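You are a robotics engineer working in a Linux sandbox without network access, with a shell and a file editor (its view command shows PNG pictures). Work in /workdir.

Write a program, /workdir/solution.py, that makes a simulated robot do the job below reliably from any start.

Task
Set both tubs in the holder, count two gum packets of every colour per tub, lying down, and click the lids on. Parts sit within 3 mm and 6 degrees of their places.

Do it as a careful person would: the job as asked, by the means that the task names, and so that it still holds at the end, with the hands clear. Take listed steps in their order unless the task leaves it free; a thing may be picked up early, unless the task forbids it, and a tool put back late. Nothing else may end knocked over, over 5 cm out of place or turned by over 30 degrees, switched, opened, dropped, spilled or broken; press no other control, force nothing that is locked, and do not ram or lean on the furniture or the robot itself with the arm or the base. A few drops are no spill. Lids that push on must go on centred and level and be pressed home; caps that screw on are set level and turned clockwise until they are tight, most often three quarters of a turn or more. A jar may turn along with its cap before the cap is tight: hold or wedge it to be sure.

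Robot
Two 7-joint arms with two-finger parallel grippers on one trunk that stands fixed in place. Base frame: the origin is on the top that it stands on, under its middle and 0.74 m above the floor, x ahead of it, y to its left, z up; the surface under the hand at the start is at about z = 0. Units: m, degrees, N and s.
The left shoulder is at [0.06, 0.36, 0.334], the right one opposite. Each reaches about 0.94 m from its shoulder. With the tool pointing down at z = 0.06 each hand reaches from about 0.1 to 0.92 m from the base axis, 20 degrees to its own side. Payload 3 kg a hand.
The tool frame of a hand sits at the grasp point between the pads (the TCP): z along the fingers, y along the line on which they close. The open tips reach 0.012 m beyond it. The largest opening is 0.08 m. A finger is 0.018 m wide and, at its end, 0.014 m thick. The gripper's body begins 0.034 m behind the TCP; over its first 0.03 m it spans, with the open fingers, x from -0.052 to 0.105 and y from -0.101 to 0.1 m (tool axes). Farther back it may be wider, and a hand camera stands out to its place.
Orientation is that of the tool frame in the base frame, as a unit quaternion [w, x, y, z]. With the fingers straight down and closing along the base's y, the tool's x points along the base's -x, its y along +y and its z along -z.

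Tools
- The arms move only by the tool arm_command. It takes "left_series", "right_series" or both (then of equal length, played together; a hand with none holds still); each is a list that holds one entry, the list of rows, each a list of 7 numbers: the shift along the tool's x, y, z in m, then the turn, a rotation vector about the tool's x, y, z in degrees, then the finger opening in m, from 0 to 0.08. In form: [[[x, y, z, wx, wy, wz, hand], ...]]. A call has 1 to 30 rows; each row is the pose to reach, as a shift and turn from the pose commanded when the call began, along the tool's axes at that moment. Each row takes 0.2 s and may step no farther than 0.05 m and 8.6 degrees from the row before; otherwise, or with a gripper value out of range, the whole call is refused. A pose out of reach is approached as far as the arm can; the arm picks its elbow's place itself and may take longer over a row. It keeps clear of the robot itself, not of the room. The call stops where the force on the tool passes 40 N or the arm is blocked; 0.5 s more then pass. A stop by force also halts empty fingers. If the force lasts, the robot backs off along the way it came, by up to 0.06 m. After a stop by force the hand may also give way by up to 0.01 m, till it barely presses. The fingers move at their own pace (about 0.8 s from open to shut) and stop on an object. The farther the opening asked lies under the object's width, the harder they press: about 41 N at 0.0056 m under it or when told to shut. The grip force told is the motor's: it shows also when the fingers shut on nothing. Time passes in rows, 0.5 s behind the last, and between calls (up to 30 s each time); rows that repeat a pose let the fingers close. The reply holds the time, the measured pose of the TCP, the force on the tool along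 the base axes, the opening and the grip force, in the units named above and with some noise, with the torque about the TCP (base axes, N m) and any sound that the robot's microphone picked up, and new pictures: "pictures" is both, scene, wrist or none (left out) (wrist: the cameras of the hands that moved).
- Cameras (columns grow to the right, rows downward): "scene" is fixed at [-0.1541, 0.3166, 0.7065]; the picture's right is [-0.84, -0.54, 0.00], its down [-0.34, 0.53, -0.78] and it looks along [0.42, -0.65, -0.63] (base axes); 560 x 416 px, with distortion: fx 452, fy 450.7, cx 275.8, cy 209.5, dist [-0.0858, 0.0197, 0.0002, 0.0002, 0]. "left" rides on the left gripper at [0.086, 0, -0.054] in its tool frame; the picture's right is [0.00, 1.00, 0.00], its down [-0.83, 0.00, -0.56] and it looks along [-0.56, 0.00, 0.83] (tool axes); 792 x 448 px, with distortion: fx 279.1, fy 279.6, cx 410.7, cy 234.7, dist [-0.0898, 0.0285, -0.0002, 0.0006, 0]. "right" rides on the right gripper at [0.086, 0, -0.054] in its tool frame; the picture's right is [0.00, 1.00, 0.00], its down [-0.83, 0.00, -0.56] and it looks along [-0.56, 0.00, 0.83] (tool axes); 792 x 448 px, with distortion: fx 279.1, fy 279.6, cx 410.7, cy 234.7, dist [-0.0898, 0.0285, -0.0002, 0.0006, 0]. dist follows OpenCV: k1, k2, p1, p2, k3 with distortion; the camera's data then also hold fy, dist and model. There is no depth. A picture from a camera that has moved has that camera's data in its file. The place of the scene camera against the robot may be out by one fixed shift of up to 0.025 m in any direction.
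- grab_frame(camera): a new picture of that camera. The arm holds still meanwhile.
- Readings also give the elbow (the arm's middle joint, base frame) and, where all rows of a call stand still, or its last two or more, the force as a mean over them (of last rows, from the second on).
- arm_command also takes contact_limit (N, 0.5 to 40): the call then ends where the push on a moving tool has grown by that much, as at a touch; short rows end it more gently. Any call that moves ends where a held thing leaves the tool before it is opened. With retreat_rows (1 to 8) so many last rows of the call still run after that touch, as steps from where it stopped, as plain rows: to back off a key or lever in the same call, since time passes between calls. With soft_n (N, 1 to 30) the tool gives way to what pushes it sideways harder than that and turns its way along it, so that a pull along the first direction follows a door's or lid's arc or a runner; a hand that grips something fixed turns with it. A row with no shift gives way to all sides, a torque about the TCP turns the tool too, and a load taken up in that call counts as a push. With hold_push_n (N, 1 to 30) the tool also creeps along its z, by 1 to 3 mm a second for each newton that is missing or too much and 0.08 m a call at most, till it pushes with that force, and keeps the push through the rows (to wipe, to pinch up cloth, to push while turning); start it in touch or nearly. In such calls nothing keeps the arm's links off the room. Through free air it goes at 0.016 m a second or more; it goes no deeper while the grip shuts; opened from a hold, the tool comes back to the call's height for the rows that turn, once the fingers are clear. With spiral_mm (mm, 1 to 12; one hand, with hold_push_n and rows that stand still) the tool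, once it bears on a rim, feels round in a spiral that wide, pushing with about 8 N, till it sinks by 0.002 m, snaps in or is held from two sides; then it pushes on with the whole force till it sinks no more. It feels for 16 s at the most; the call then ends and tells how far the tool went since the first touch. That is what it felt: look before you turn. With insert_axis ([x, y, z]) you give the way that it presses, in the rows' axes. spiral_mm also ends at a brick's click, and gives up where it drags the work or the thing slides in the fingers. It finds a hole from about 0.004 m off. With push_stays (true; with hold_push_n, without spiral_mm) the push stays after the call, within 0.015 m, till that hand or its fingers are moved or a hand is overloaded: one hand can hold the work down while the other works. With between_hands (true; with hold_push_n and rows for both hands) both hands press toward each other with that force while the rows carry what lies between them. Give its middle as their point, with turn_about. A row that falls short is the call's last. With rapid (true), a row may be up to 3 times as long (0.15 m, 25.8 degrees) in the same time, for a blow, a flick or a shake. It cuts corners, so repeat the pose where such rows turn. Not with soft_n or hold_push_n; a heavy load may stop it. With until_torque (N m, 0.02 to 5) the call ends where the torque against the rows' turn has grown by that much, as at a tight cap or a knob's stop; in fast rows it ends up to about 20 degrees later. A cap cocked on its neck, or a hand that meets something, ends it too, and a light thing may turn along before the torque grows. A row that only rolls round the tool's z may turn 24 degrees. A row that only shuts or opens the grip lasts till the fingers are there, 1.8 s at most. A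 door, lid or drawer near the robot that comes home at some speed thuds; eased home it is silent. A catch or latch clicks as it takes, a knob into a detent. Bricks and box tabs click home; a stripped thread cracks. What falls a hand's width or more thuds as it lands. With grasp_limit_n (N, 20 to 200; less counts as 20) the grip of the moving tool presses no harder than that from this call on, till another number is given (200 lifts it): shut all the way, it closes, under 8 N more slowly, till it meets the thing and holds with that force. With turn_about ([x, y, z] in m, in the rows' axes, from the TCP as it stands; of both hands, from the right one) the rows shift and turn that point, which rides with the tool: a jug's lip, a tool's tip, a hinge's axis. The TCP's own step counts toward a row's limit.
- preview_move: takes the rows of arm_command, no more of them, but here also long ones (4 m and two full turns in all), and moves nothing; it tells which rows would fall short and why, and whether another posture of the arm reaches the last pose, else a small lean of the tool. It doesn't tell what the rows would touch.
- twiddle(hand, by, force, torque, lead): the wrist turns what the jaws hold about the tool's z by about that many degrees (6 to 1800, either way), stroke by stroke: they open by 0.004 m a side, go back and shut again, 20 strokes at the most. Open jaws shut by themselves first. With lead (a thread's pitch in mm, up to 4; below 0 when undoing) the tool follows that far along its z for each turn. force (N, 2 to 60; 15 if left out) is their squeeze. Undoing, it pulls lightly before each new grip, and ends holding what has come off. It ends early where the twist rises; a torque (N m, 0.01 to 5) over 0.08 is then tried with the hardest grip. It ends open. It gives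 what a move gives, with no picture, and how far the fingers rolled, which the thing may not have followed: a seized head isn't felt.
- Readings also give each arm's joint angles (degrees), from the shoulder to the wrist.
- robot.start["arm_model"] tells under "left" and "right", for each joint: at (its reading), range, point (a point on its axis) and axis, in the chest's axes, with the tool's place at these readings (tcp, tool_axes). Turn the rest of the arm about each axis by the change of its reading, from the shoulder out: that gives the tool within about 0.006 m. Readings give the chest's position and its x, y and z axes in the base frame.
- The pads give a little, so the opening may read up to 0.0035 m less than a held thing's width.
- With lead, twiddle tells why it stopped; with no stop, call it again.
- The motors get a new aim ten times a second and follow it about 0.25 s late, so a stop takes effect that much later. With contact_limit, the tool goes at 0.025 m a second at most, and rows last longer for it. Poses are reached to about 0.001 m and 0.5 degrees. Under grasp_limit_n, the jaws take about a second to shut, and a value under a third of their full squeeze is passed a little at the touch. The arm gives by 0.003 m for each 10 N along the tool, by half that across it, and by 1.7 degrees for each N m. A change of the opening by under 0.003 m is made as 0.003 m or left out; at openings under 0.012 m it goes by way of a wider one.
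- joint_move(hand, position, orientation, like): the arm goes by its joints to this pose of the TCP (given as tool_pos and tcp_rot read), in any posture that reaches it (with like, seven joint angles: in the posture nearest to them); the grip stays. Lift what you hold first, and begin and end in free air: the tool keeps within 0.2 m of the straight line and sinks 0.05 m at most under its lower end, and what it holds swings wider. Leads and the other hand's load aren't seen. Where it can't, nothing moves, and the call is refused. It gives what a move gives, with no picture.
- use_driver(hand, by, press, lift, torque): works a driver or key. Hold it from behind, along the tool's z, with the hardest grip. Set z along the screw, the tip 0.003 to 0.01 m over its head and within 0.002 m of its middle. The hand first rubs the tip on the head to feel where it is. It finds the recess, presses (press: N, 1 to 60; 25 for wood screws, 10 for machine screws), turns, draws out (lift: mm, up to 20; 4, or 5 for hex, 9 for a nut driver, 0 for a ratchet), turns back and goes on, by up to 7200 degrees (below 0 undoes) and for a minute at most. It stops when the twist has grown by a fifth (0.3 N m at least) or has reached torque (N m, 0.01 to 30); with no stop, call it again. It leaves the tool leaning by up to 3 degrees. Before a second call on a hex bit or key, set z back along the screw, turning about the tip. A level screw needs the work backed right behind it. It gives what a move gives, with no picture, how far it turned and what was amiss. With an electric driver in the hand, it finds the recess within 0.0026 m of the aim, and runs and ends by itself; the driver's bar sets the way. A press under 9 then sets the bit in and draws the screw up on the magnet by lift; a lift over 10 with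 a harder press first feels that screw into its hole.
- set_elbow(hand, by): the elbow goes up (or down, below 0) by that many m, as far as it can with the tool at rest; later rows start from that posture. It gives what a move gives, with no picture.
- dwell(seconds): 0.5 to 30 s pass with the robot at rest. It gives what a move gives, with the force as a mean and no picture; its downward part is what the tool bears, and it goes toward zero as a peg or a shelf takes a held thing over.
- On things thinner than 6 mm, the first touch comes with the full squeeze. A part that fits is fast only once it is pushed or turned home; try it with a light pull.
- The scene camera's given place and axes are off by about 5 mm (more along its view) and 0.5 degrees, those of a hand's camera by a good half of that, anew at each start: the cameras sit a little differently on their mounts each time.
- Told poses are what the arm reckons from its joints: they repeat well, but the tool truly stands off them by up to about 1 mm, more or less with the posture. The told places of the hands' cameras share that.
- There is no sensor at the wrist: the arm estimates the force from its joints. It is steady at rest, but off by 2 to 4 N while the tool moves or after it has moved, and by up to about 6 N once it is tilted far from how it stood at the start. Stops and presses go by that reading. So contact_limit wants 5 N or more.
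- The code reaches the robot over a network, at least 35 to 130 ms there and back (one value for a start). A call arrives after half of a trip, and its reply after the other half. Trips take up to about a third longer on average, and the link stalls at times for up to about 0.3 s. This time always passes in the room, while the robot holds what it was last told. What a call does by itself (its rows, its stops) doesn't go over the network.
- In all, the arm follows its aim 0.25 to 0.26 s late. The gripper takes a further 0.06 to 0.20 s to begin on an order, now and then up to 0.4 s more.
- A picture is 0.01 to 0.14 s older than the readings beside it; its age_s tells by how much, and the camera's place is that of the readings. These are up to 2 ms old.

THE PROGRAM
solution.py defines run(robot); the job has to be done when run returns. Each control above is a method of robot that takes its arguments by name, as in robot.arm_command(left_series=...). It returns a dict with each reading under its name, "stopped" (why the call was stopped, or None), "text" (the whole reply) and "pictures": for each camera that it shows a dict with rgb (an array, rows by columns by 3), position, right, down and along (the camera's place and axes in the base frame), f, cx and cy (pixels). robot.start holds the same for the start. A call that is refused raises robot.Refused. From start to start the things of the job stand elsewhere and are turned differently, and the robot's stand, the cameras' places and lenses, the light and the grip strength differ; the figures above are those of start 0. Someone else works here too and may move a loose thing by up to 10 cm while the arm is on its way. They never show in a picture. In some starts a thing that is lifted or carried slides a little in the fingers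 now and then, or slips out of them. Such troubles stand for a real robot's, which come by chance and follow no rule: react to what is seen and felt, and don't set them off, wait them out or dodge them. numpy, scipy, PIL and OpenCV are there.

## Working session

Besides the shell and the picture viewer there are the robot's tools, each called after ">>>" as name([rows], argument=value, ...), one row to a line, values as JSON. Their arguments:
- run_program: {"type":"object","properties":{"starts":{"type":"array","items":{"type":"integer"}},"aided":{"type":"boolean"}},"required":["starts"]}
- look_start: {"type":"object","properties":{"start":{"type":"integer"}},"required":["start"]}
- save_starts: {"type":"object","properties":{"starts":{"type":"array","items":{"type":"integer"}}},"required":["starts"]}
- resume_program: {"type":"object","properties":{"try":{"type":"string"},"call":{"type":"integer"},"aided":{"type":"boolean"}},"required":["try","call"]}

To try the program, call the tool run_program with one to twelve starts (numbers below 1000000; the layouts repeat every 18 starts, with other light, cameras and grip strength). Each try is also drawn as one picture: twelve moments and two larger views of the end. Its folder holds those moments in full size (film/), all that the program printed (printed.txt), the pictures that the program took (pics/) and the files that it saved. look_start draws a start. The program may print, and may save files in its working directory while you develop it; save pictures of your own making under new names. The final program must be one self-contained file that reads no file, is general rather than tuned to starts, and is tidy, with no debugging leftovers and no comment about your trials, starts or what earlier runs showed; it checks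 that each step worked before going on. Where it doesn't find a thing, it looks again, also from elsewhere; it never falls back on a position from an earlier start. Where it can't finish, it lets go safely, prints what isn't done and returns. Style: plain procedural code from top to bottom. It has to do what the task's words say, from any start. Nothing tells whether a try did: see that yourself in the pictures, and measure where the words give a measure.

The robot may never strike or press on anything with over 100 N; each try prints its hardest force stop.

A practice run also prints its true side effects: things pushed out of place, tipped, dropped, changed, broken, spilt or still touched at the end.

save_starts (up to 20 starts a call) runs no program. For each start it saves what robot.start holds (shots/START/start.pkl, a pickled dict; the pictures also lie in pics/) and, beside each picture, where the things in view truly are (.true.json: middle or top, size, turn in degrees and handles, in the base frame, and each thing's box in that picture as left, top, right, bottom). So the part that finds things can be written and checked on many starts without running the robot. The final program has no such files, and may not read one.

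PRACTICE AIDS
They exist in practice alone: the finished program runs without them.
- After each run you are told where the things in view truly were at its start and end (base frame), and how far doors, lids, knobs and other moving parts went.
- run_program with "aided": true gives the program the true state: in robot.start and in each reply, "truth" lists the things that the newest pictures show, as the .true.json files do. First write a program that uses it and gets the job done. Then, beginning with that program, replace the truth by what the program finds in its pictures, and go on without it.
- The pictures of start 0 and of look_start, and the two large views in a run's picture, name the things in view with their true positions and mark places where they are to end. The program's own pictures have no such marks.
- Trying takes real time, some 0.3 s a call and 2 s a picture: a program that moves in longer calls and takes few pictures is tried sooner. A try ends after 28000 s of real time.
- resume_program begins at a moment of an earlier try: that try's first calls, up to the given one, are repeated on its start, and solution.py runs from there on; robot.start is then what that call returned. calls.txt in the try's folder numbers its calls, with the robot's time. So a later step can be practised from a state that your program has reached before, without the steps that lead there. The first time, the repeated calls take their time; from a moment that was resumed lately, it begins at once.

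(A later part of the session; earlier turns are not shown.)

```bash
cd /workdir && sed -n 1,560p solution.py
```

```text
"""Sets two tubs in their holder, fills each with two gum packets of every colour and clicks the lids on.

The hand cameras find the things by fitting their outlines, and look again before each grip. The tubs are seated by
touch, the packets are laid in a row on their long edges, and the lids are pressed home. A step that does not check
out raises Setback: the hands then come clear, whatever has strayed is looked for, and the step starts anew.
"""
import heapq
import re

import cv2
import numpy as np
from numpy.linalg import inv, norm
from scipy.ndimage import gaussian_filter
from scipy.optimize import least_squares
from scipy.spatial.transform import Rotation


# ---------------------------------------------------------------- poses and shapes

def frame(axis="z", degrees=0.0, shift=(0, 0, 0)):
    angle = np.radians(np.asarray(degrees, float))
    pose = np.zeros(angle.shape + (4, 4)) + np.eye(4)
    i, j = {"x": (1, 2), "y": (2, 0), "z": (0, 1)}[axis]
    pose[..., i, i] = pose[..., j, j] = np.cos(angle)
    pose[..., j, i] = np.sin(angle)
    pose[..., i, j] = -np.sin(angle)
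    pose[..., :3, 3] = shift
    return pose


def moved(x=0.0, y=0.0, z=0.0):
    return frame(shift=(x, y, z))


def down(z, turn=0.0, pitch=0.0, roll=0.0, x=0.0, y=0.0):
    """A tool pose with the fingers pointing down, or leaning from there by pitch and roll."""
    return frame("z", turn, (x, y, z)) @ frame("y", 180 + pitch) @ frame("x", roll)


def apply(pose, points):
    return np.asarray(points) @ pose[:3, :3].T + pose[:3, 3]


def nudge(change):
    """A change of pose, given as a shift in mm and a rotation vector in degrees."""
    pose = moved(*np.asarray(change[:3]) / 1000)
    pose[:3, :3] = cv2.Rodrigues(np.radians(np.asarray(change[3:], float)))[0]
    return pose


def difference(start, end):
    """The nudge that leads from one pose to the other."""
    change = inv(start) @ end
    return np.r_[change[:3, 3] * 1000, Rotation.from_matrix(change[:3, :3]).as_rotvec(degrees=True)]


def between(start, end, count):
    return [start @ nudge(difference(start, end) * k / count) for k in range(1, count + 1)]


def apart(a, b):
    return float(np.linalg.norm((a - b)[:2, 3]))


def levelled(pose, z=0.0):
    return frame("z", np.degrees(np.arctan2(pose[1, 0], pose[0, 0])), (*pose[:2, 3], z))


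def tipped(pose):
    return pose[2, 2] < 0.7


def turned_like(pose, other):
    """All the things look the same after half a turn: the one of the two poses that is nearer to the other."""
    return pose if pose[:3, 0] @ other[:3, 0] >= 0 else pose @ frame("z", 180)


def block(length, width, low, high, corner=0.0):
    turn = np.radians((0, 30, 60, 90) if corner else (0,))
    arc = np.c_[length / 2 - corner + corner * np.cos(turn), width / 2 - corner + corner * np.sin(turn)]
    return np.array([(x * i, y * j, z) for x, y in arc for i in (1, -1) for j in (1, -1) for z in {low, high}])


def corners(box):
    pose, half = box
    return apply(pose, block(2 * half[0], 2 * half[1], -half[2], half[2]))


# ---------------------------------------------------------------- the robot's build

HANDS = ("right", "left")
OTHER = {"left": "right", "right": "left"}
ARM_FOOT = {"left": np.array([0.06, 0.36, 0.001]), "right": np.array([0.06, -0.36, 0.001])}
LINK_A = (0, 0, 0, 0.0825, -0.0825, 0, 0.088)
LINK_D = (0.333, 0, 0.316, 0, 0.384, 0, 0)
LINK_TWIST = (0, -90, 90, 90, -90, 90, 90)
WRIST_TO_TCP = 0.207
JOINT_SIGN = {"left": np.array([-1, 1, -1, -1, -1, -1, -1]), "right": np.array([1, 1, 1, -1, 1, -1, 1])}
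JOINT_ZERO = {"left": np.array([0, 0, 0, 0, 0, 180, -45]), "right": np.array([0, 0, 0, 0, 0, 180, 45])}
JOINT_LOW = np.array([-164, -99, -164, 6, -164, -33, -209])
JOINT_HIGH = np.array([164, 99, 164, 174, 164, 179, 119])
PARKED = np.array([-150.0, 4, 50, 130, 3, 47, -10])

# Balls that cover the robot: (link,) middle, radius. Those of the elbow and of the feet include the room that is needed round them.
ARM_BALLS = np.array([
    (1, 0, -0.06, 0, 0.065), (1, 0, -0.02, -0.07, 0.06), (1, 0, 0, -0.12, 0.06), (1, 0, 0, -0.16, 0.06),
    (2, 0, 0, 0.06, 0.065), (2, 0, -0.07, 0.03, 0.06), (2, 0, -0.15, 0, 0.06),
    (3, 0, 0, -0.08, 0.06), (3, 0.04, 0.03, -0.03, 0.06), (3, 0.0825, 0.055, 0, 0.06),
    (4, 0, 0, 0.055, 0.09), (4, -0.04, 0.04, 0.03, 0.06), (4, -0.0825, 0.09, 0, 0.06),
    (5, 0, 0, -0.23, 0.06), (5, 0, 0.04, -0.17, 0.05), (5, 0, 0.07, -0.11, 0.04), (5, 0, 0.08, -0.055, 0.045), (5, 0, 0.075, 0, 0.055),
    (6, 0, 0, 0, 0.055), (6, 0.045, 0, 0, 0.05), (6, 0.088, 0.035, 0, 0.05), (6, 0.088, -0.02, 0, 0.05), (7, 0, 0, 0.075, 0.047),
    (8, 0, -0.07, -0.09, 0.03), (8, 0, 0, -0.09, 0.03), (8, 0, 0.07, -0.09, 0.03), (8, 0.087, 0, -0.056, 0.02)])
UPPER_ARM, FOREARM = slice(0, 7), slice(15, None)
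HAND_BALLS = np.array([(x, y, -0.046, 0.012) for x in (-0.011, 0.011) for y in np.linspace(-0.09, 0.09, 15)]
                      + [(0, y, z, 0.033) for z in (-0.075, -0.115) for y in np.linspace(-0.07, 0.07, 6)]
                      + [(0.087, 0, -0.056, 0.022), (0.066, 0, -0.08, 0.016), (0.046, 0, -0.1, 0.016)])
FINGER_BALLS = np.array([(x, y, z, r) for x in (-0.003, 0.003) for y, z, r in ((0.007, 0.005, 0.007), (0.009, -0.008, 0.009), (0.013, -0.023, 0.012))])
FOOT_BALLS = np.array([(foot[0] + x, foot[1], z, r) for foot in ARM_FOOT.values() for x, z, r in (
    (0.002, 0.01, 0.104), (0.002, 0.04, 0.104), (0.002, 0.07, 0.097), (0.002, 0.1, 0.097), (0.002, 0.13, 0.079),
    (0, 0.16, 0.056), (0, 0.19, 0.056), (0, 0.22, 0.056), (-0.07, 0.05, 0.09))])
HEEL = (-0.052, 0, -0.046, 1)
PALM = np.array([(0, y, -0.04) for y in np.linspace(-0.05, 0.05, 5)])
FOOT_TOPS = np.array([(*foot[:2], 0.15) for foot in ARM_FOOT.values()])
MAST_BOXES = [(moved(0, 0.003, 0.06), np.array([0.045, 0.045, 0.06])), (moved(-0.01, 0.003, 0.13), np.array([0.088, 0.028, 0.022])),
              (frame("y", -11.7, (-0.088, 0.01, 0.55)), np.array([0.025, 0.025, 0.45]))]
FOOT_BOXES = [(moved(foot[0] + x, foot[1], z), half) for foot in ARM_FOOT.values()
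              for x, z, half in ((-0.04, 0.02, (0.113, 0.09, 0.02)), (0, 0.17, (0.06, 0.06, 0.17)))]
CAMERA = (0.086, 0, -0.054)
OPEN_PAD = np.array([(x, y, z) for x in (-9.45, 9.45) for y in (41, 48.93) for z in (-4.85, 9.1)]) / 1000
FINGER_PROFILE = ((0, 0.0105), (0.011, 0.0105), (0.027, -0.036), (0.002, -0.036), (0, -0.006))


# ---------------------------------------------------------------- the things of the job
# A thing's frame lies under its middle, with x along its length.

ROW = ("green", "green", "orange", "orange", "purple", "purple", "white", "white")
FLAT = tuple("flat " + colour for colour in ROW)
PACKETS = ROW + FLAT
POCKETS = (moved(0.052, 0, 0.008), moved(-0.052, 0, 0.008))
HOLDER_TABS = np.array([0.134, 0.012, 0.02])
SLOTS = [frame("z", 90, (x, y, 0.0085)) for x in (-0.069, -0.023, 0.023, 0.069) for y in (-0.039, 0.039)]
PACKET_LIFT = 0.013
# The order in which the packets go in, and the strokes along the tub (mm) with which each pushes the others into the row.
FILLING = [ROW[k] for k in (0, 1, 2, 7, 6, 5, 3, 4)]
STROKES = ((3.5,), (-7, 8.3), (-7, 8.3), (-7, 8.3, -8.3), (5.5, -8.3), (5.5, -8.3), (5.5, -8.3, 5.3), (-5.5,))
# Where each is let go (mm): how far along at most, and how much higher. Low, so that it stays on its edge, but with the
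# fingers clear of the rim and of the row.
RELEASES = ((3.5, -2.5),) * 3 + ((5.3, 0),) * 3 + ((5.3, 2),) * 2
SWING = 0.35
LID_ON_TUB = moved(z=0.0585)
CARD_FACE = np.array([(x, y, z) for x, z in ((-0.06, 0.001), (0.087, 0.266)) for y in (0.21, -0.21)])
CARD_FOOT = np.r_[CARD_FACE[:2], CARD_FACE[:2] + (0.196, 0, 0)]
PACKET = np.r_[block(0.04, 0.001, 0.001, 0.02), block(0.032, 0.005, 0.002, 0.019), block(0.025, 0.0076, 0.004, 0.017)]
LABEL = (block(0.0585, 0.0387, 0.016, 0.016), (-2, 0, 0))
MOUTH = (block(0.073, 0.053, 0.066, 0.066, 0.003), (15, 15, 0))
CLUTTER_HEIGHT = 0.16
WORK_AREA = (-0.04, 0.72, -1.05, 1.15)
# The table stands in a corner. The arms keep this side of the wall on their left, hardly farther out than they are parked.
SIDE_WALL = (moved(0, 1.29, 0.5), np.array([2, 0.3, 1]))

# look, levels, quantile, window, band: how a thing shows on a chart of the table. outlines: its shapes, each with the
# step in colour from outside to inside. top: the outline that tells its top. least, close, loose: how well it has to fit.
MODELS = {
    "card": {"size": (0.12, 0.42, 0.266), "look": "card", "levels": (0.005,), "quantile": 0.3, "band": 0.04, "least": 0.48,
             "sides": 3, "yaws": np.arange(-12, 12.1, 2), "starts": [moved(y=y) for y in (0, 0.05, -0.05, 0.1, -0.1)],
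             "reaches": (14, 8, 4, 2), "outlines": [(CARD_FACE, (-6, -6, 3))]},
    "rack": {"size": (0.188, 0.146, 0.014), "look": "wood", "levels": (0.01,), "quantile": 0.5, "band": 0.04, "least": 0.45, "close": 0.45,
             "outlines": [(np.r_[block(0.188, 0.146, 0, 0.008), block(0.188, 0.128, 0, 0.014)], (10, 10, 0))]},
    "holder": {"size": (0.212, 0.086, 0.02), "look": "wood", "levels": (0.012,), "quantile": 0.5, "band": 0.03, "least": 0.45, "close": 0.45,
               "outlines": [(block(0.212, 0.086, 0, 0.02), (10, 10, 0))]},
    "lid": {"size": (0.078, 0.058, 0.016), "look": "red", "levels": (0.014,), "quantile": 0.5, "band": 0.009, "least": 0.48, "close": 0.5, "loose": 0.7,
            "outlines": [(block(0.078, 0.058, 0.0075, 0.015, 0.005), (2, 0, 0)), LABEL], "top": LABEL},
    "tub": {"size": (0.078, 0.058, 0.066), "look": "clear", "levels": (0.005, 0.06), "quantile": 0.35, "window": 0.25, "band": 0.025, "top": MOUTH,
            "least": 0.35, "close": 0.55, "loose": 0.55, "starts": [frame(), frame("z", 90)], "reaches": (14, 8, 4, 2),
            "outlines": [(block(0.078, 0.058, 0.002, 0.066, 0.004), (-30, 0, 0), 2.5)]},
    "floor": {"size": (0.03, 0.03), "look": "clear", "levels": (0,), "quantile": 0.5},
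    "clutter": {"size": (0.03, 0.03), "look": "odd", "levels": (0.02,), "quantile": 0.3, "window": 0.4},
    **{lie + colour: {"size": size, "look": colour, "levels": levels, "quantile": 0.3, "band": 0.004,
                      "least": 0.35, "close": 0.28, "loose": 0.52, "outlines": [(shape, edge)]}
       for colour, edge in (("green", (-2, 0, 0)), ("orange", (0, 2, 0)), ("purple", (0, -2.5, 0)), ("white", (-4, -6, 0)))
       for lie, size, levels, shape in (("", (0.046, 0.008, 0.021), (0.004, 0.017), PACKET),
                                        ("flat ", (0.046, 0.021, 0.008), (0.004,), PACKET[:, [0, 2, 1]] + (0, -0.0105, 0.004)))},
}
ON_TABLE = (30, 30, 0, 0, 0, 20)
ANY_WAY = (20, 20, 20, 15, 15, 15)
SIDEWAYS = (0, 1, 0, 0, 0, 1)
ATTITUDES = [frame("z", yaw) @ frame(axis, tilt) for axis, tilts in (("x", (0, 30, 60, 90)), ("y", (30, 60, 90)))
             for tilt in tilts for yaw in range(0, 360 if tilt % 90 else 180, 30)]
# The ways in which a thing is set down, each a turn farther from standing. A lid that is let go aslant falls the right way up.
LIES = {"tub": (frame(), frame("y", 90), frame("x", 90), frame("y", 180)), "lid": (frame(), frame("y", 80), frame("y", 180))}
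SURVEYS = ((0.36, 22), (0.3, 35), (0.42, 10))
# Shifts (mm, along and across) at which a tub is tried in its pocket.
POCKET_TRIES = sorted(((along, across) for along in (0, 2.5, -2.5, 5, -5) for across in (0, 1.5, -1.5)), key=lambda mm: np.hypot(mm[0], 3 * mm[1]))
HOVER = 0.14
READY = 0.034
SLID = ("lid", "rack")
# What each kind of thing may come to lie on when it falls.
BEDS = {"lid": ("rack", "holder", "tub"), **dict.fromkeys(ROW + ("tub",), ("rack", "holder"))}
EASY, HARD = 15, 25

# What the program has found out so far.
LINK = {"clicked": False}
ARMS = {hand: {"order": 0.08, "load": None, "refused": [], "barred": [], "offset": np.eye(4)} for hand in HANDS}
MOUNT = {}
UNBENT = {}
TABLE_TONE = {}
THINGS = []
FIXED = []
TABLE = {"area": WORK_AREA, "beyond": []}


# ---------------------------------------------------------------- the arms' joints

def link_step(k, angle):
    return frame("x", LINK_TWIST[k], (LINK_A[k], 0, 0)) @ frame("z", angle, (0, 0, LINK_D[k]))


def flange_to_tool(hand):
    return frame("z", 180 - JOINT_ZERO[hand][6], (0, 0, WRIST_TO_TCP))


def link_frames(hand, joints):
    angles = np.atleast_2d(joints) * JOINT_SIGN[hand] + JOINT_ZERO[hand]
    frames = [np.broadcast_to(moved(*ARM_FOOT[hand]), (len(angles), 4, 4))]
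    for k in range(7):
        frames.append(frames[-1] @ link_step(k, angles[:, k]))
    frames.append(frames[-1] @ flange_to_tool(hand))
    return frames


def postures(hand, tool, rolls=None):
    """All joint angles that give this tool pose, for a sweep of the last joint."""
    rolls = np.arange(-204.0, 115, 3) if rolls is None else np.atleast_1d(rolls)
    q7 = np.repeat(rolls, 2) * JOINT_SIGN[hand][6] + JOINT_ZERO[hand][6]
    wrist = tool @ np.linalg.inv(flange_to_tool(hand)) @ np.linalg.inv(link_step(6, q7))
    back = ARM_FOOT[hand] + (0, 0, LINK_D[0]) - wrist[:, :3, 3]
    back = np.einsum("nji,nj->ni", wrist[:, :3, :3], back)
    upper, fore, offset = LINK_D[2], LINK_D[4], LINK_A[3]
    a, b = np.hypot(upper, offset), np.hypot(fore, offset)
    with np.errstate(invalid="ignore"):
        inner = np.arccos((a * a + b * b - (back ** 2).sum(1)) / (2 * a * b))
        q4 = inner - np.pi - np.arctan2(offset, upper) - np.arctan2(offset, fore)
        along = -fore - upper * np.cos(q4) + offset * np.sin(q4)
        across = offset - offset * np.cos(q4) - upper * np.sin(q4)
        spread = np.arccos(along / np.hypot(back[:, 0], back[:, 1]))
    q6 = np.arctan2(back[:, 0], back[:, 1]) + spread * np.tile([1, -1], len(rolls))
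    q5 = np.arctan2(back[:, 2] * across, (back[:, 0] * np.cos(q6) - back[:, 1] * np.sin(q6)) * across)
    ok = np.isfinite(q5)
    q4, q5, q6 = np.degrees([q4[ok], q5[ok], q6[ok]])
    R = wrist[ok, :3, :3] @ (link_step(3, q4) @ link_step(4, q5) @ link_step(5, q6))[:, :3, :3].transpose(0, 2, 1)
    found = []
    for s in (1, -1):
        q1, q2, q3 = np.degrees([np.arctan2(s * R[:, 1, 2], s * R[:, 0, 2]), s * np.arccos(np.clip(R[:, 2, 2], -1, 1)),
                                 np.arctan2(s * R[:, 2, 1], -s * R[:, 2, 0])])
        found.append(np.stack([q1, q2, q3, q4, q5, q6, q7[ok]], 1))
    joints = (np.concatenate(found) - JOINT_ZERO[hand]) * JOINT_SIGN[hand]
    middle = (JOINT_LOW + JOINT_HIGH) / 2
    joints = (joints - middle + 180) % 360 - 180 + middle
    return joints[((joints > JOINT_LOW) & (joints < JOINT_HIGH)).all(1)]


# ---------------------------------------------------------------- pictures

def make_view(hand, picture, tool, opening):
    """A picture as log colours (red/green, green/blue, lightness), with its camera, which is taken to ride rigidly on the tool."""
    eye = moved(*apply(tool, ARMS[hand].setdefault("camera", apply(inv(tool), picture["position"]))))
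    eye[:3, :3] = Rotation.from_matrix(np.array([picture[k] for k in ("right", "down", "along")]).T).as_matrix()
    light = np.log(cv2.GaussianBlur(picture["rgb"].astype(np.float32), (0, 0), 0.8) + 4)
    tone = np.dstack([light[..., 0] - light[..., 1], light[..., 1] - light[..., 2], light.mean(2)])
< truncated lines 270-271 >
...([picture["cx"], picture["cy"]])}


def eye_of(view):
    return view["eye"] @ MOUNT[view["hand"]]


def bearings(view, points):
    local = apply(inv(eye_of(view)), points)
    return (local[..., :2] / np.maximum(local[..., 2:], 1e-3)).clip(-9, 9)


def pixels(view, points):
    x, y = np.moveaxis(bearings(view, points), -1, 0)
    k1, k2, p1, p2, k3 = view["dist"]
    r = x * x + y * y
    gain = 1 + r * (k1 + r * (k2 + r * k3))
    bent = np.stack([x * gain + 2 * p1 * x * y + p2 * (r + 2 * x * x), y * gain + p1 * (r + 2 * y * y) + 2 * p2 * x * y], -1)
    return (bent * view["focus"] + view["middle"]).clip(-9999, 9999)


def tones(view, at):
    """Colours at these pixels, relative to the bare table; NaN where the picture shows nothing."""
    flat = at.reshape(-1, at.shape[-2], 2).astype(np.float32)
    if flat.size == 0:
        return np.zeros(at.shape[:-1] + (3,))
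    found = cv2.remap(view["tone"], flat[..., 0], flat[..., 1], cv2.INTER_LINEAR, borderValue=(np.nan,) * 3)
    return found.reshape(at.shape[:-1] + (3,)) - TABLE_TONE[view["hand"]]


def unbent(view):
    """For each pixel, where it would lie in a wide picture without distortion."""
    if view["hand"] not in UNBENT:
        height, width = view["tone"].shape[:2]
        matrix = np.c_[np.r_[np.diag(view["focus"]), [(0, 0)]], np.r_[view["middle"], 1]]
        at = grid(np.arange(width), np.arange(height))[..., :2].transpose(1, 0, 2).reshape(-1, 1, 2)
        flat = cv2.undistortPoints(at, matrix, np.array(view["dist"], float)).reshape(height, width, 2)
        UNBENT[view["hand"]] = (flat * 300 + (700, 450)).astype(np.float32)
    return UNBENT[view["hand"]]


def without(view, solids, grow=3):
    """The view with these convex solids (each given by its corners) blanked out."""
    hidden = np.zeros((900, 1400), np.uint8)
    for points in solids:
        edges = (points[:, None, None] + (points - points[:, None])[:, :, None] * np.linspace(0, 0.5, 8)[:, None]).reshape(-1, 3)
        local = apply(inv(eye_of(view)), edges)
        ahead = local[local[:, 2] > 0.02]
        if len(ahead):
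            cv2.fillConvexPoly(hidden, cv2.convexHull((ahead[:, :2] / ahead[:, 2:] * 300 + (700, 450)).round().astype(np.int32)), 1)
    hidden = cv2.dilate(cv2.remap(hidden, unbent(view), None, cv2.INTER_NEAREST), np.ones((2 * grow + 1,) * 2, np.uint8))
    return {**view, "tone": np.where(hidden[..., None] > 0, np.float32("nan"), view["tone"])}


def without_hand(view):
    half = view["opening"] / 2
    finger = np.array([(x, half + y, z) for x in (-0.0105, 0.0105) for y, z in FINGER_PROFILE])
    view = without(view, [apply(view["tool"], finger * (1, side, 1)) for side in (1, -1)], 2)
    view["tone"][int(pixels(view, apply(view["tool"], (0.02, 0, -0.034)))[1]) - 12:] = np.nan
    return view


def bare(view):
    """The view without the robot."""
    return without(without_hand(view), [corners(box) for box in MAST_BOXES + FOOT_BOXES])


# ---------------------------------------------------------------- outlines

def match_outline(view, pose, shape, cue, reach, blur=1.5):
    """Looks for the edge of a convex shape in the picture, within reach pixels of where the pose puts it. blur: half its width."""
    flat = bearings(view, apply(pose, shape))
    hull = cv2.convexHull(flat.astype(np.float32), returnPoints=False)[:, 0]
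    points, along = [], []
    for i, j in zip(hull, np.roll(hull, -1)):
        count = int(min(norm(flat[j] - flat[i]) * view["focus"][0] / 3, 60))
        points += [shape[i] + (shape[j] - shape[i]) * k / (count + 1) for k in range(1, count + 1)]
        along += [(shape[j] - shape[i]) * 1e-3] * count
    points, along = np.reshape(points, (-1, 3)), np.reshape(along, (-1, 3))
    at = pixels(view, apply(pose, points))
    ahead = pixels(view, apply(pose, points + along)) - at
    ahead /= norm(ahead, axis=1, keepdims=True) + 1e-12
    inward = np.c_[-ahead[:, 1], ahead[:, 0]]
    steps, half = np.arange(-reach - blur - 0.5, reach + blur + 0.6, 0.5), int(2 * blur)
    profile = sum(tones(view, (at + side * ahead)[:, None] + steps[:, None] * inward[:, None]) for side in (-1.5, 0, 1.5)) @ cue / 3
    rise = profile[:, 2 * half:] - profile[:, :-2 * half]
    seen = np.isfinite(rise).all(1)
    points, at, inward, rise = points[seen], at[seen], inward[seen], rise[seen]
    steps = steps[half:-half]
    peak = np.argmax((rise * (1 - 0.3 * (steps / reach) ** 2))[:, 1:-1], 1) + 1
    before, top, after = (rise[np.arange(len(peak)), peak + k] for k in (-1, 0, 1))
    offset = steps[peak] + 0.25 * ((after - before) / np.maximum(2 * top - before - after, 1e-6)).clip(-1, 1)
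    return {"view": view, "points": points, "inward": inward, "target": at + offset[:, None] * inward, "weight": top.clip(0, 1), "blur": blur}


def misses(match, pose):
    return ((pixels(match["view"], apply(pose, match["points"])) - match["target"]) * match["inward"]).sum(1)


def fit_outline(views, pose, outlines, freedom=ON_TABLE, reaches=(8, 4, 2)):
    """Moves the pose till its outlines lie on the pictures' edges; also gives the share of them that does."""
    free = np.flatnonzero(freedom)
    spread = np.array(freedom, float)[free]
    change = np.zeros(len(free))

    pivot = levelled(pose @ moved(*outlines[0][0].mean(0)))
    pivot[2, 3] = apply(pose, outlines[0][0])[:, 2].mean()
    held = inv(pivot) @ pose

    def posed(change):
        return pivot @ nudge(np.eye(6)[:, free] @ change) @ held

    for reach in reaches:
        matches = [match_outline(view, posed(change), shape, np.array(cue), reach, *blur) for view in views for shape, cue, *blur in outlines]
        matches = [match for match in matches if len(match["points"])]
        if sum(len(match["points"]) for match in matches) < 12:
            return pose, 0.0
        change = least_squares(lambda c: np.concatenate([misses(m, posed(c)) * m["weight"] for m in matches] + [c / spread]),
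                               change, loss="cauchy", f_scale=max(reach / 4, 0.5), xtol=1e-3, ftol=1e-4).x
    good = [m["weight"] * (abs(misses(m, posed(change))) < 0.8 * m["blur"]) for m in matches]
    return posed(change), float(np.concatenate(good).mean())


def pad_matches(views, reach):
    """The outer edges of the wide open finger pads."""
    matches = [match_outline(view, view["tool"], OPEN_PAD * (1, side, 1), np.array([0, 0, -2.5]), reach) for view in views for side in (1, -1)]
    return [{**match, "weight": match["weight"] * (abs(match["points"][:, 1]) > 0.042)} for match in matches]


def fit_pads(hand, views, change):
    """Moves the camera on its mount, from this change on, till the pads' edges fit; also gives how well they do."""
    def errors(change):
        MOUNT[hand] = nudge(change)
        return np.concatenate([misses(m, m["view"]["tool"]) * m["weight"] for m in pads] + [change / (2.5, 2.5, 2.5, 0.03, 0.03, 0.1)])

    for reach in (10, 4, 2):
        MOUNT[hand] = nudge(change)
        pads = pad_matches(views, reach)
        change = least_squares(errors, change, loss="soft_l1", xtol=1e-2, ftol=1e-3).x
    MOUNT[hand] = nudge(change)
    return change, sum((m["weight"] * (abs(misses(m, m["view"]["tool"])) < 1)).sum() for m in pads)


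def calibrate(hand, views):
    """Finds roughly how the camera sits on its mount from the finger pads, and the table's colour in it."""
    views = [view for view in views if view["hand"] == hand]
    TABLE_TONE[hand] = np.zeros(3)
    fits = [fit_pads(hand, views, np.array([x, y, z, 0, 0, 0.0])) for x in (-4, 0, 4) for y in (-4, 0, 4) for z in (-6, 0, 6)]
    MOUNT[hand] = nudge(max(fits, key=lambda fit: fit[1])[0])
    top = grid(np.arange(0.12, 0.45, 0.01), np.arange(-0.45, 0.6, 0.01))
    TABLE_TONE[hand] = np.nanmedian([tones(view, pixels(view, top)) for view in views], axis=(0, 1, 2))


def calibrate_finely(hand, views, pose, others):
    """Fits the camera's mount together with the holder's pose, to views of it from several sides; gives that pose."""
    (shape, cue), = MODELS["holder"]["outlines"]
    change = np.r_[difference(np.eye(4), MOUNT[hand]), 0, 0, 0]

    def posed(change):
        MOUNT[hand] = nudge(change[:6])
        return pose @ frame("z", change[8], (*change[6:8] / 1000, 0))

    def errors(change):
        holder = posed(change)
        return np.concatenate([misses(m, holder) * m["weight"] for m in edges] + [misses(m, m["view"]["tool"]) * m["weight"] for m in pads]
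                              + [change / (2.5, 2.5, 2.5, 0.2, 0.2, 0.2, 30, 30, 20)])

    for reach in (14, 8, 4, 2):
        edges = [match_outline(without(bare(view), others), posed(change), shape, np.array(cue), reach) for view in views]
        pads = pad_matches(views[:2], 3)
        change = least_squares(errors, change, loss="cauchy", f_scale=max(reach / 4, 0.7)).x
    return posed(change)


# ---------------------------------------------------------------- searching the table

def grid(xs, ys, z=0.0):
    return np.stack(np.meshgrid(xs, ys, [z], indexing="ij"), -1)[:, :, 0]


def likeness(tone, look):
    """0 to 1: how much a colour, taken relative to the table, is that of a kind of thing."""
    red, yellow, light = np.moveaxis(tone, -1, 0)
    value = {
        "wood": lambda: 4 * abs(red) + 4 * yellow.clip(0) + 2 * (-yellow - 0.15).clip(0),
        "clear": lambda: np.minimum(np.minimum(-20 * red - 5 * yellow, 4 + 15 * np.minimum(red, yellow)), 3 + 4 * light),
        "card": lambda: np.maximum(-7 * (red + yellow), 6 * abs(red) - 0.3),
        "red": lambda: np.minimum(2 * red - 0.5, 2 - 3 * abs(yellow)),
        "green": lambda: -2.5 * red - 0.4,
        "orange": lambda: 2.5 * yellow - 0.7,
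        "purple": lambda: np.minimum(-2.5 * yellow - 0.4, 5 * red),
        "white": lambda: np.minimum(np.minimum(-7 * yellow, 1.5 - 5 * abs(red + 0.04)), 1.2 + 3 * light),
        "odd": lambda: np.maximum(np.maximum(5 * red + 2 * yellow.clip(0), -3 * red), -2 * light - 1.0),
    }[look]()
    return value.clip(0, 1)


def against_surround(layer, step, window):
    """Takes the slowly changing colour of the light out of a chart of the table."""
    skip = max(int(window / 9 / step), 1)
    coarse = np.pad(layer[::skip, ::skip], ((4, 4), (4, 4), (0, 0)), constant_values=np.nan)
    around = np.lib.stride_tricks.sliding_window_view(coarse, (9, 9), (0, 1))
    usual = np.nan_to_num(quantile(np.moveaxis(around.reshape(*around.shape[:3], 81), -1, 0), 0.5))
    return layer - cv2.resize(usual.clip((-0.15, -0.2, -0.8), (0.15, 0.2, 0.8)), layer.shape[1::-1])


def quantile(layers, share):
    """That quantile of the layers that hold a value, place by place."""
    rank = (np.maximum(np.isfinite(layers).sum(0) - 1, 0) * share).astype(int)
    return np.take_along_axis(np.sort(layers, 0), rank[None], 0)[0]


def chart_of(views, model, area):
    """The table from above, showing how much each place looks like the model in the views."""
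    step = min(min(model["size"][:2]) / 8, 0.003)
    xs, ys = np.arange(area[0], area[1], step), np.arange(area[2], area[3], step)
    layers = [tones(view, pixels(view, grid(xs, ys, z))) for view in views for z in model["levels"]]
    if "window" in model:
        layers = [against_surround(layer, step, model["window"]) for layer in layers]
    chart = quantile(likeness(np.array(layers), model["look"]), model["quantile"])
    return np.nan_to_num(chart).astype(np.float32), xs, ys, step


def search(views, model, area):
    """Poses at which a rectangle of the model's size and look stands out from the table, the best first."""
    chart, xs, ys, step = chart_of(views, model, area)
    half, band = np.array(model["size"][:2]) / 2, model["band"]
    span = int((np.hypot(*half) + 0.012) / step) + 1
    offsets = grid(*[np.arange(-span, span + 1) * step] * 2)
    yaws, scores = model.get("yaws", np.arange(-90, 90, 7.5)), []
    for yaw in yaws:
        local = apply(frame("z", -yaw), offsets)[..., :2]
        sides = []
        for axis, sign in ((0, -1), (1, 1), (1, -1), (0, 1))[:model.get("sides", 4)]:
            out = sign * local[..., axis] - half[axis]
            beside = abs(local[..., 1 - axis]) < half[1 - axis]
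            inner, outer = beside & (out < 0) & (out > -band), beside & (out > 0.002) & (out < 0.012)
            sides.append(cv2.filter2D(chart, -1, (inner / inner.sum() - outer / outer.sum()).astype(np.float32)))
        scores.append(np.mean(sides, 0) if "sides" in model else 0.6 * np.mean(sides, 0) + 0.4 * np.min(sides, 0))
    best, turn = np.max(scores, 0), np.argmax(scores, 0)
    found = []
    while len(found) < 8 and best.max() > 0.12:
        i, j = np.unravel_index(best.argmax(), best.shape)
        found.append((frame("z", yaws[turn[i, j]], (xs[i], ys[j], 0)), float(best[i, j])))
        best[np.hypot(*np.meshgrid(xs - xs[i], ys - ys[j], indexing="ij")) < max(half[1], 0.015)] = 0
    return found


def nearest(views, pose, count=3):
    return sorted(views, key=lambda view: norm(view["eye"][:3, 3] - pose[:3, 3]))[:count]


def find(views, kind, area):
    """All things of a kind that the views show standing on the table, the surest first."""
    model, found = MODELS[kind], []
    for guess, score in search(views, model, area):
        fits = [fit_outline(nearest(views, guess), guess @ start, model["outlines"], reaches=model.get("reaches", (8, 4, 2)))
                for start in model.get("starts", [frame()])]
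        pose, support = max(fits, key=lambda fit: fit[1])
        found.append({"kind": kind, "pose": pose, "sure": (support + score) / 2})
    kept = []
    for thing in sorted(found, key=lambda thing: -thing["sure"]):
        if thing["sure"] > model["least"] and all(apart(thing["pose"], other["pose"]) > max(model["size"][1] * 0.8, 0.015) for other in kept):
            kept.append(thing)
    return kept


def lumps(views, model, area):
    """The middles of the lumps of space that have the model's look from nearly all sides, the likeliest first."""
    heights, width = np.arange(0.004, 0.11, 0.006), np.median(model["size"])
    charts = [chart_of(views, {**model, "levels": (z,), "quantile": 0.25}, area) for z in heights]
    _, xs, ys, step = charts[0]
    space = np.array([grid(xs, ys, z) for z in heights])
    filled = gaussian_filter(np.array([chart[0] for chart in charts]), width / np.array([0.024, 2.2 * step, 2.2 * step]), mode="constant")
    found = []
    while len(found) < 3 and filled.max() > 0.02:
        found.append(moved(*space[np.unravel_index(filled.argmax(), filled.shape)]))
        filled[norm(space[..., :2] - found[-1][:2, 3], axis=-1) < 1.1 * width] = 0
    return found


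def top_shown(views, kind, pose):
    """How well the pictures bear out that the thing's top is where this pose has it. A label that faces down can't show."""
    if "top" not in MODELS[kind]:
        return pose[2, 2]
    if kind == "lid" and pose[2, 2] < -0.5:
        return 0.35
    return fit_outline(views, pose, [MODELS[kind]["top"]], (1,) * 6, (4, 2))[1] + 0.05 * pose[2, 2]
```

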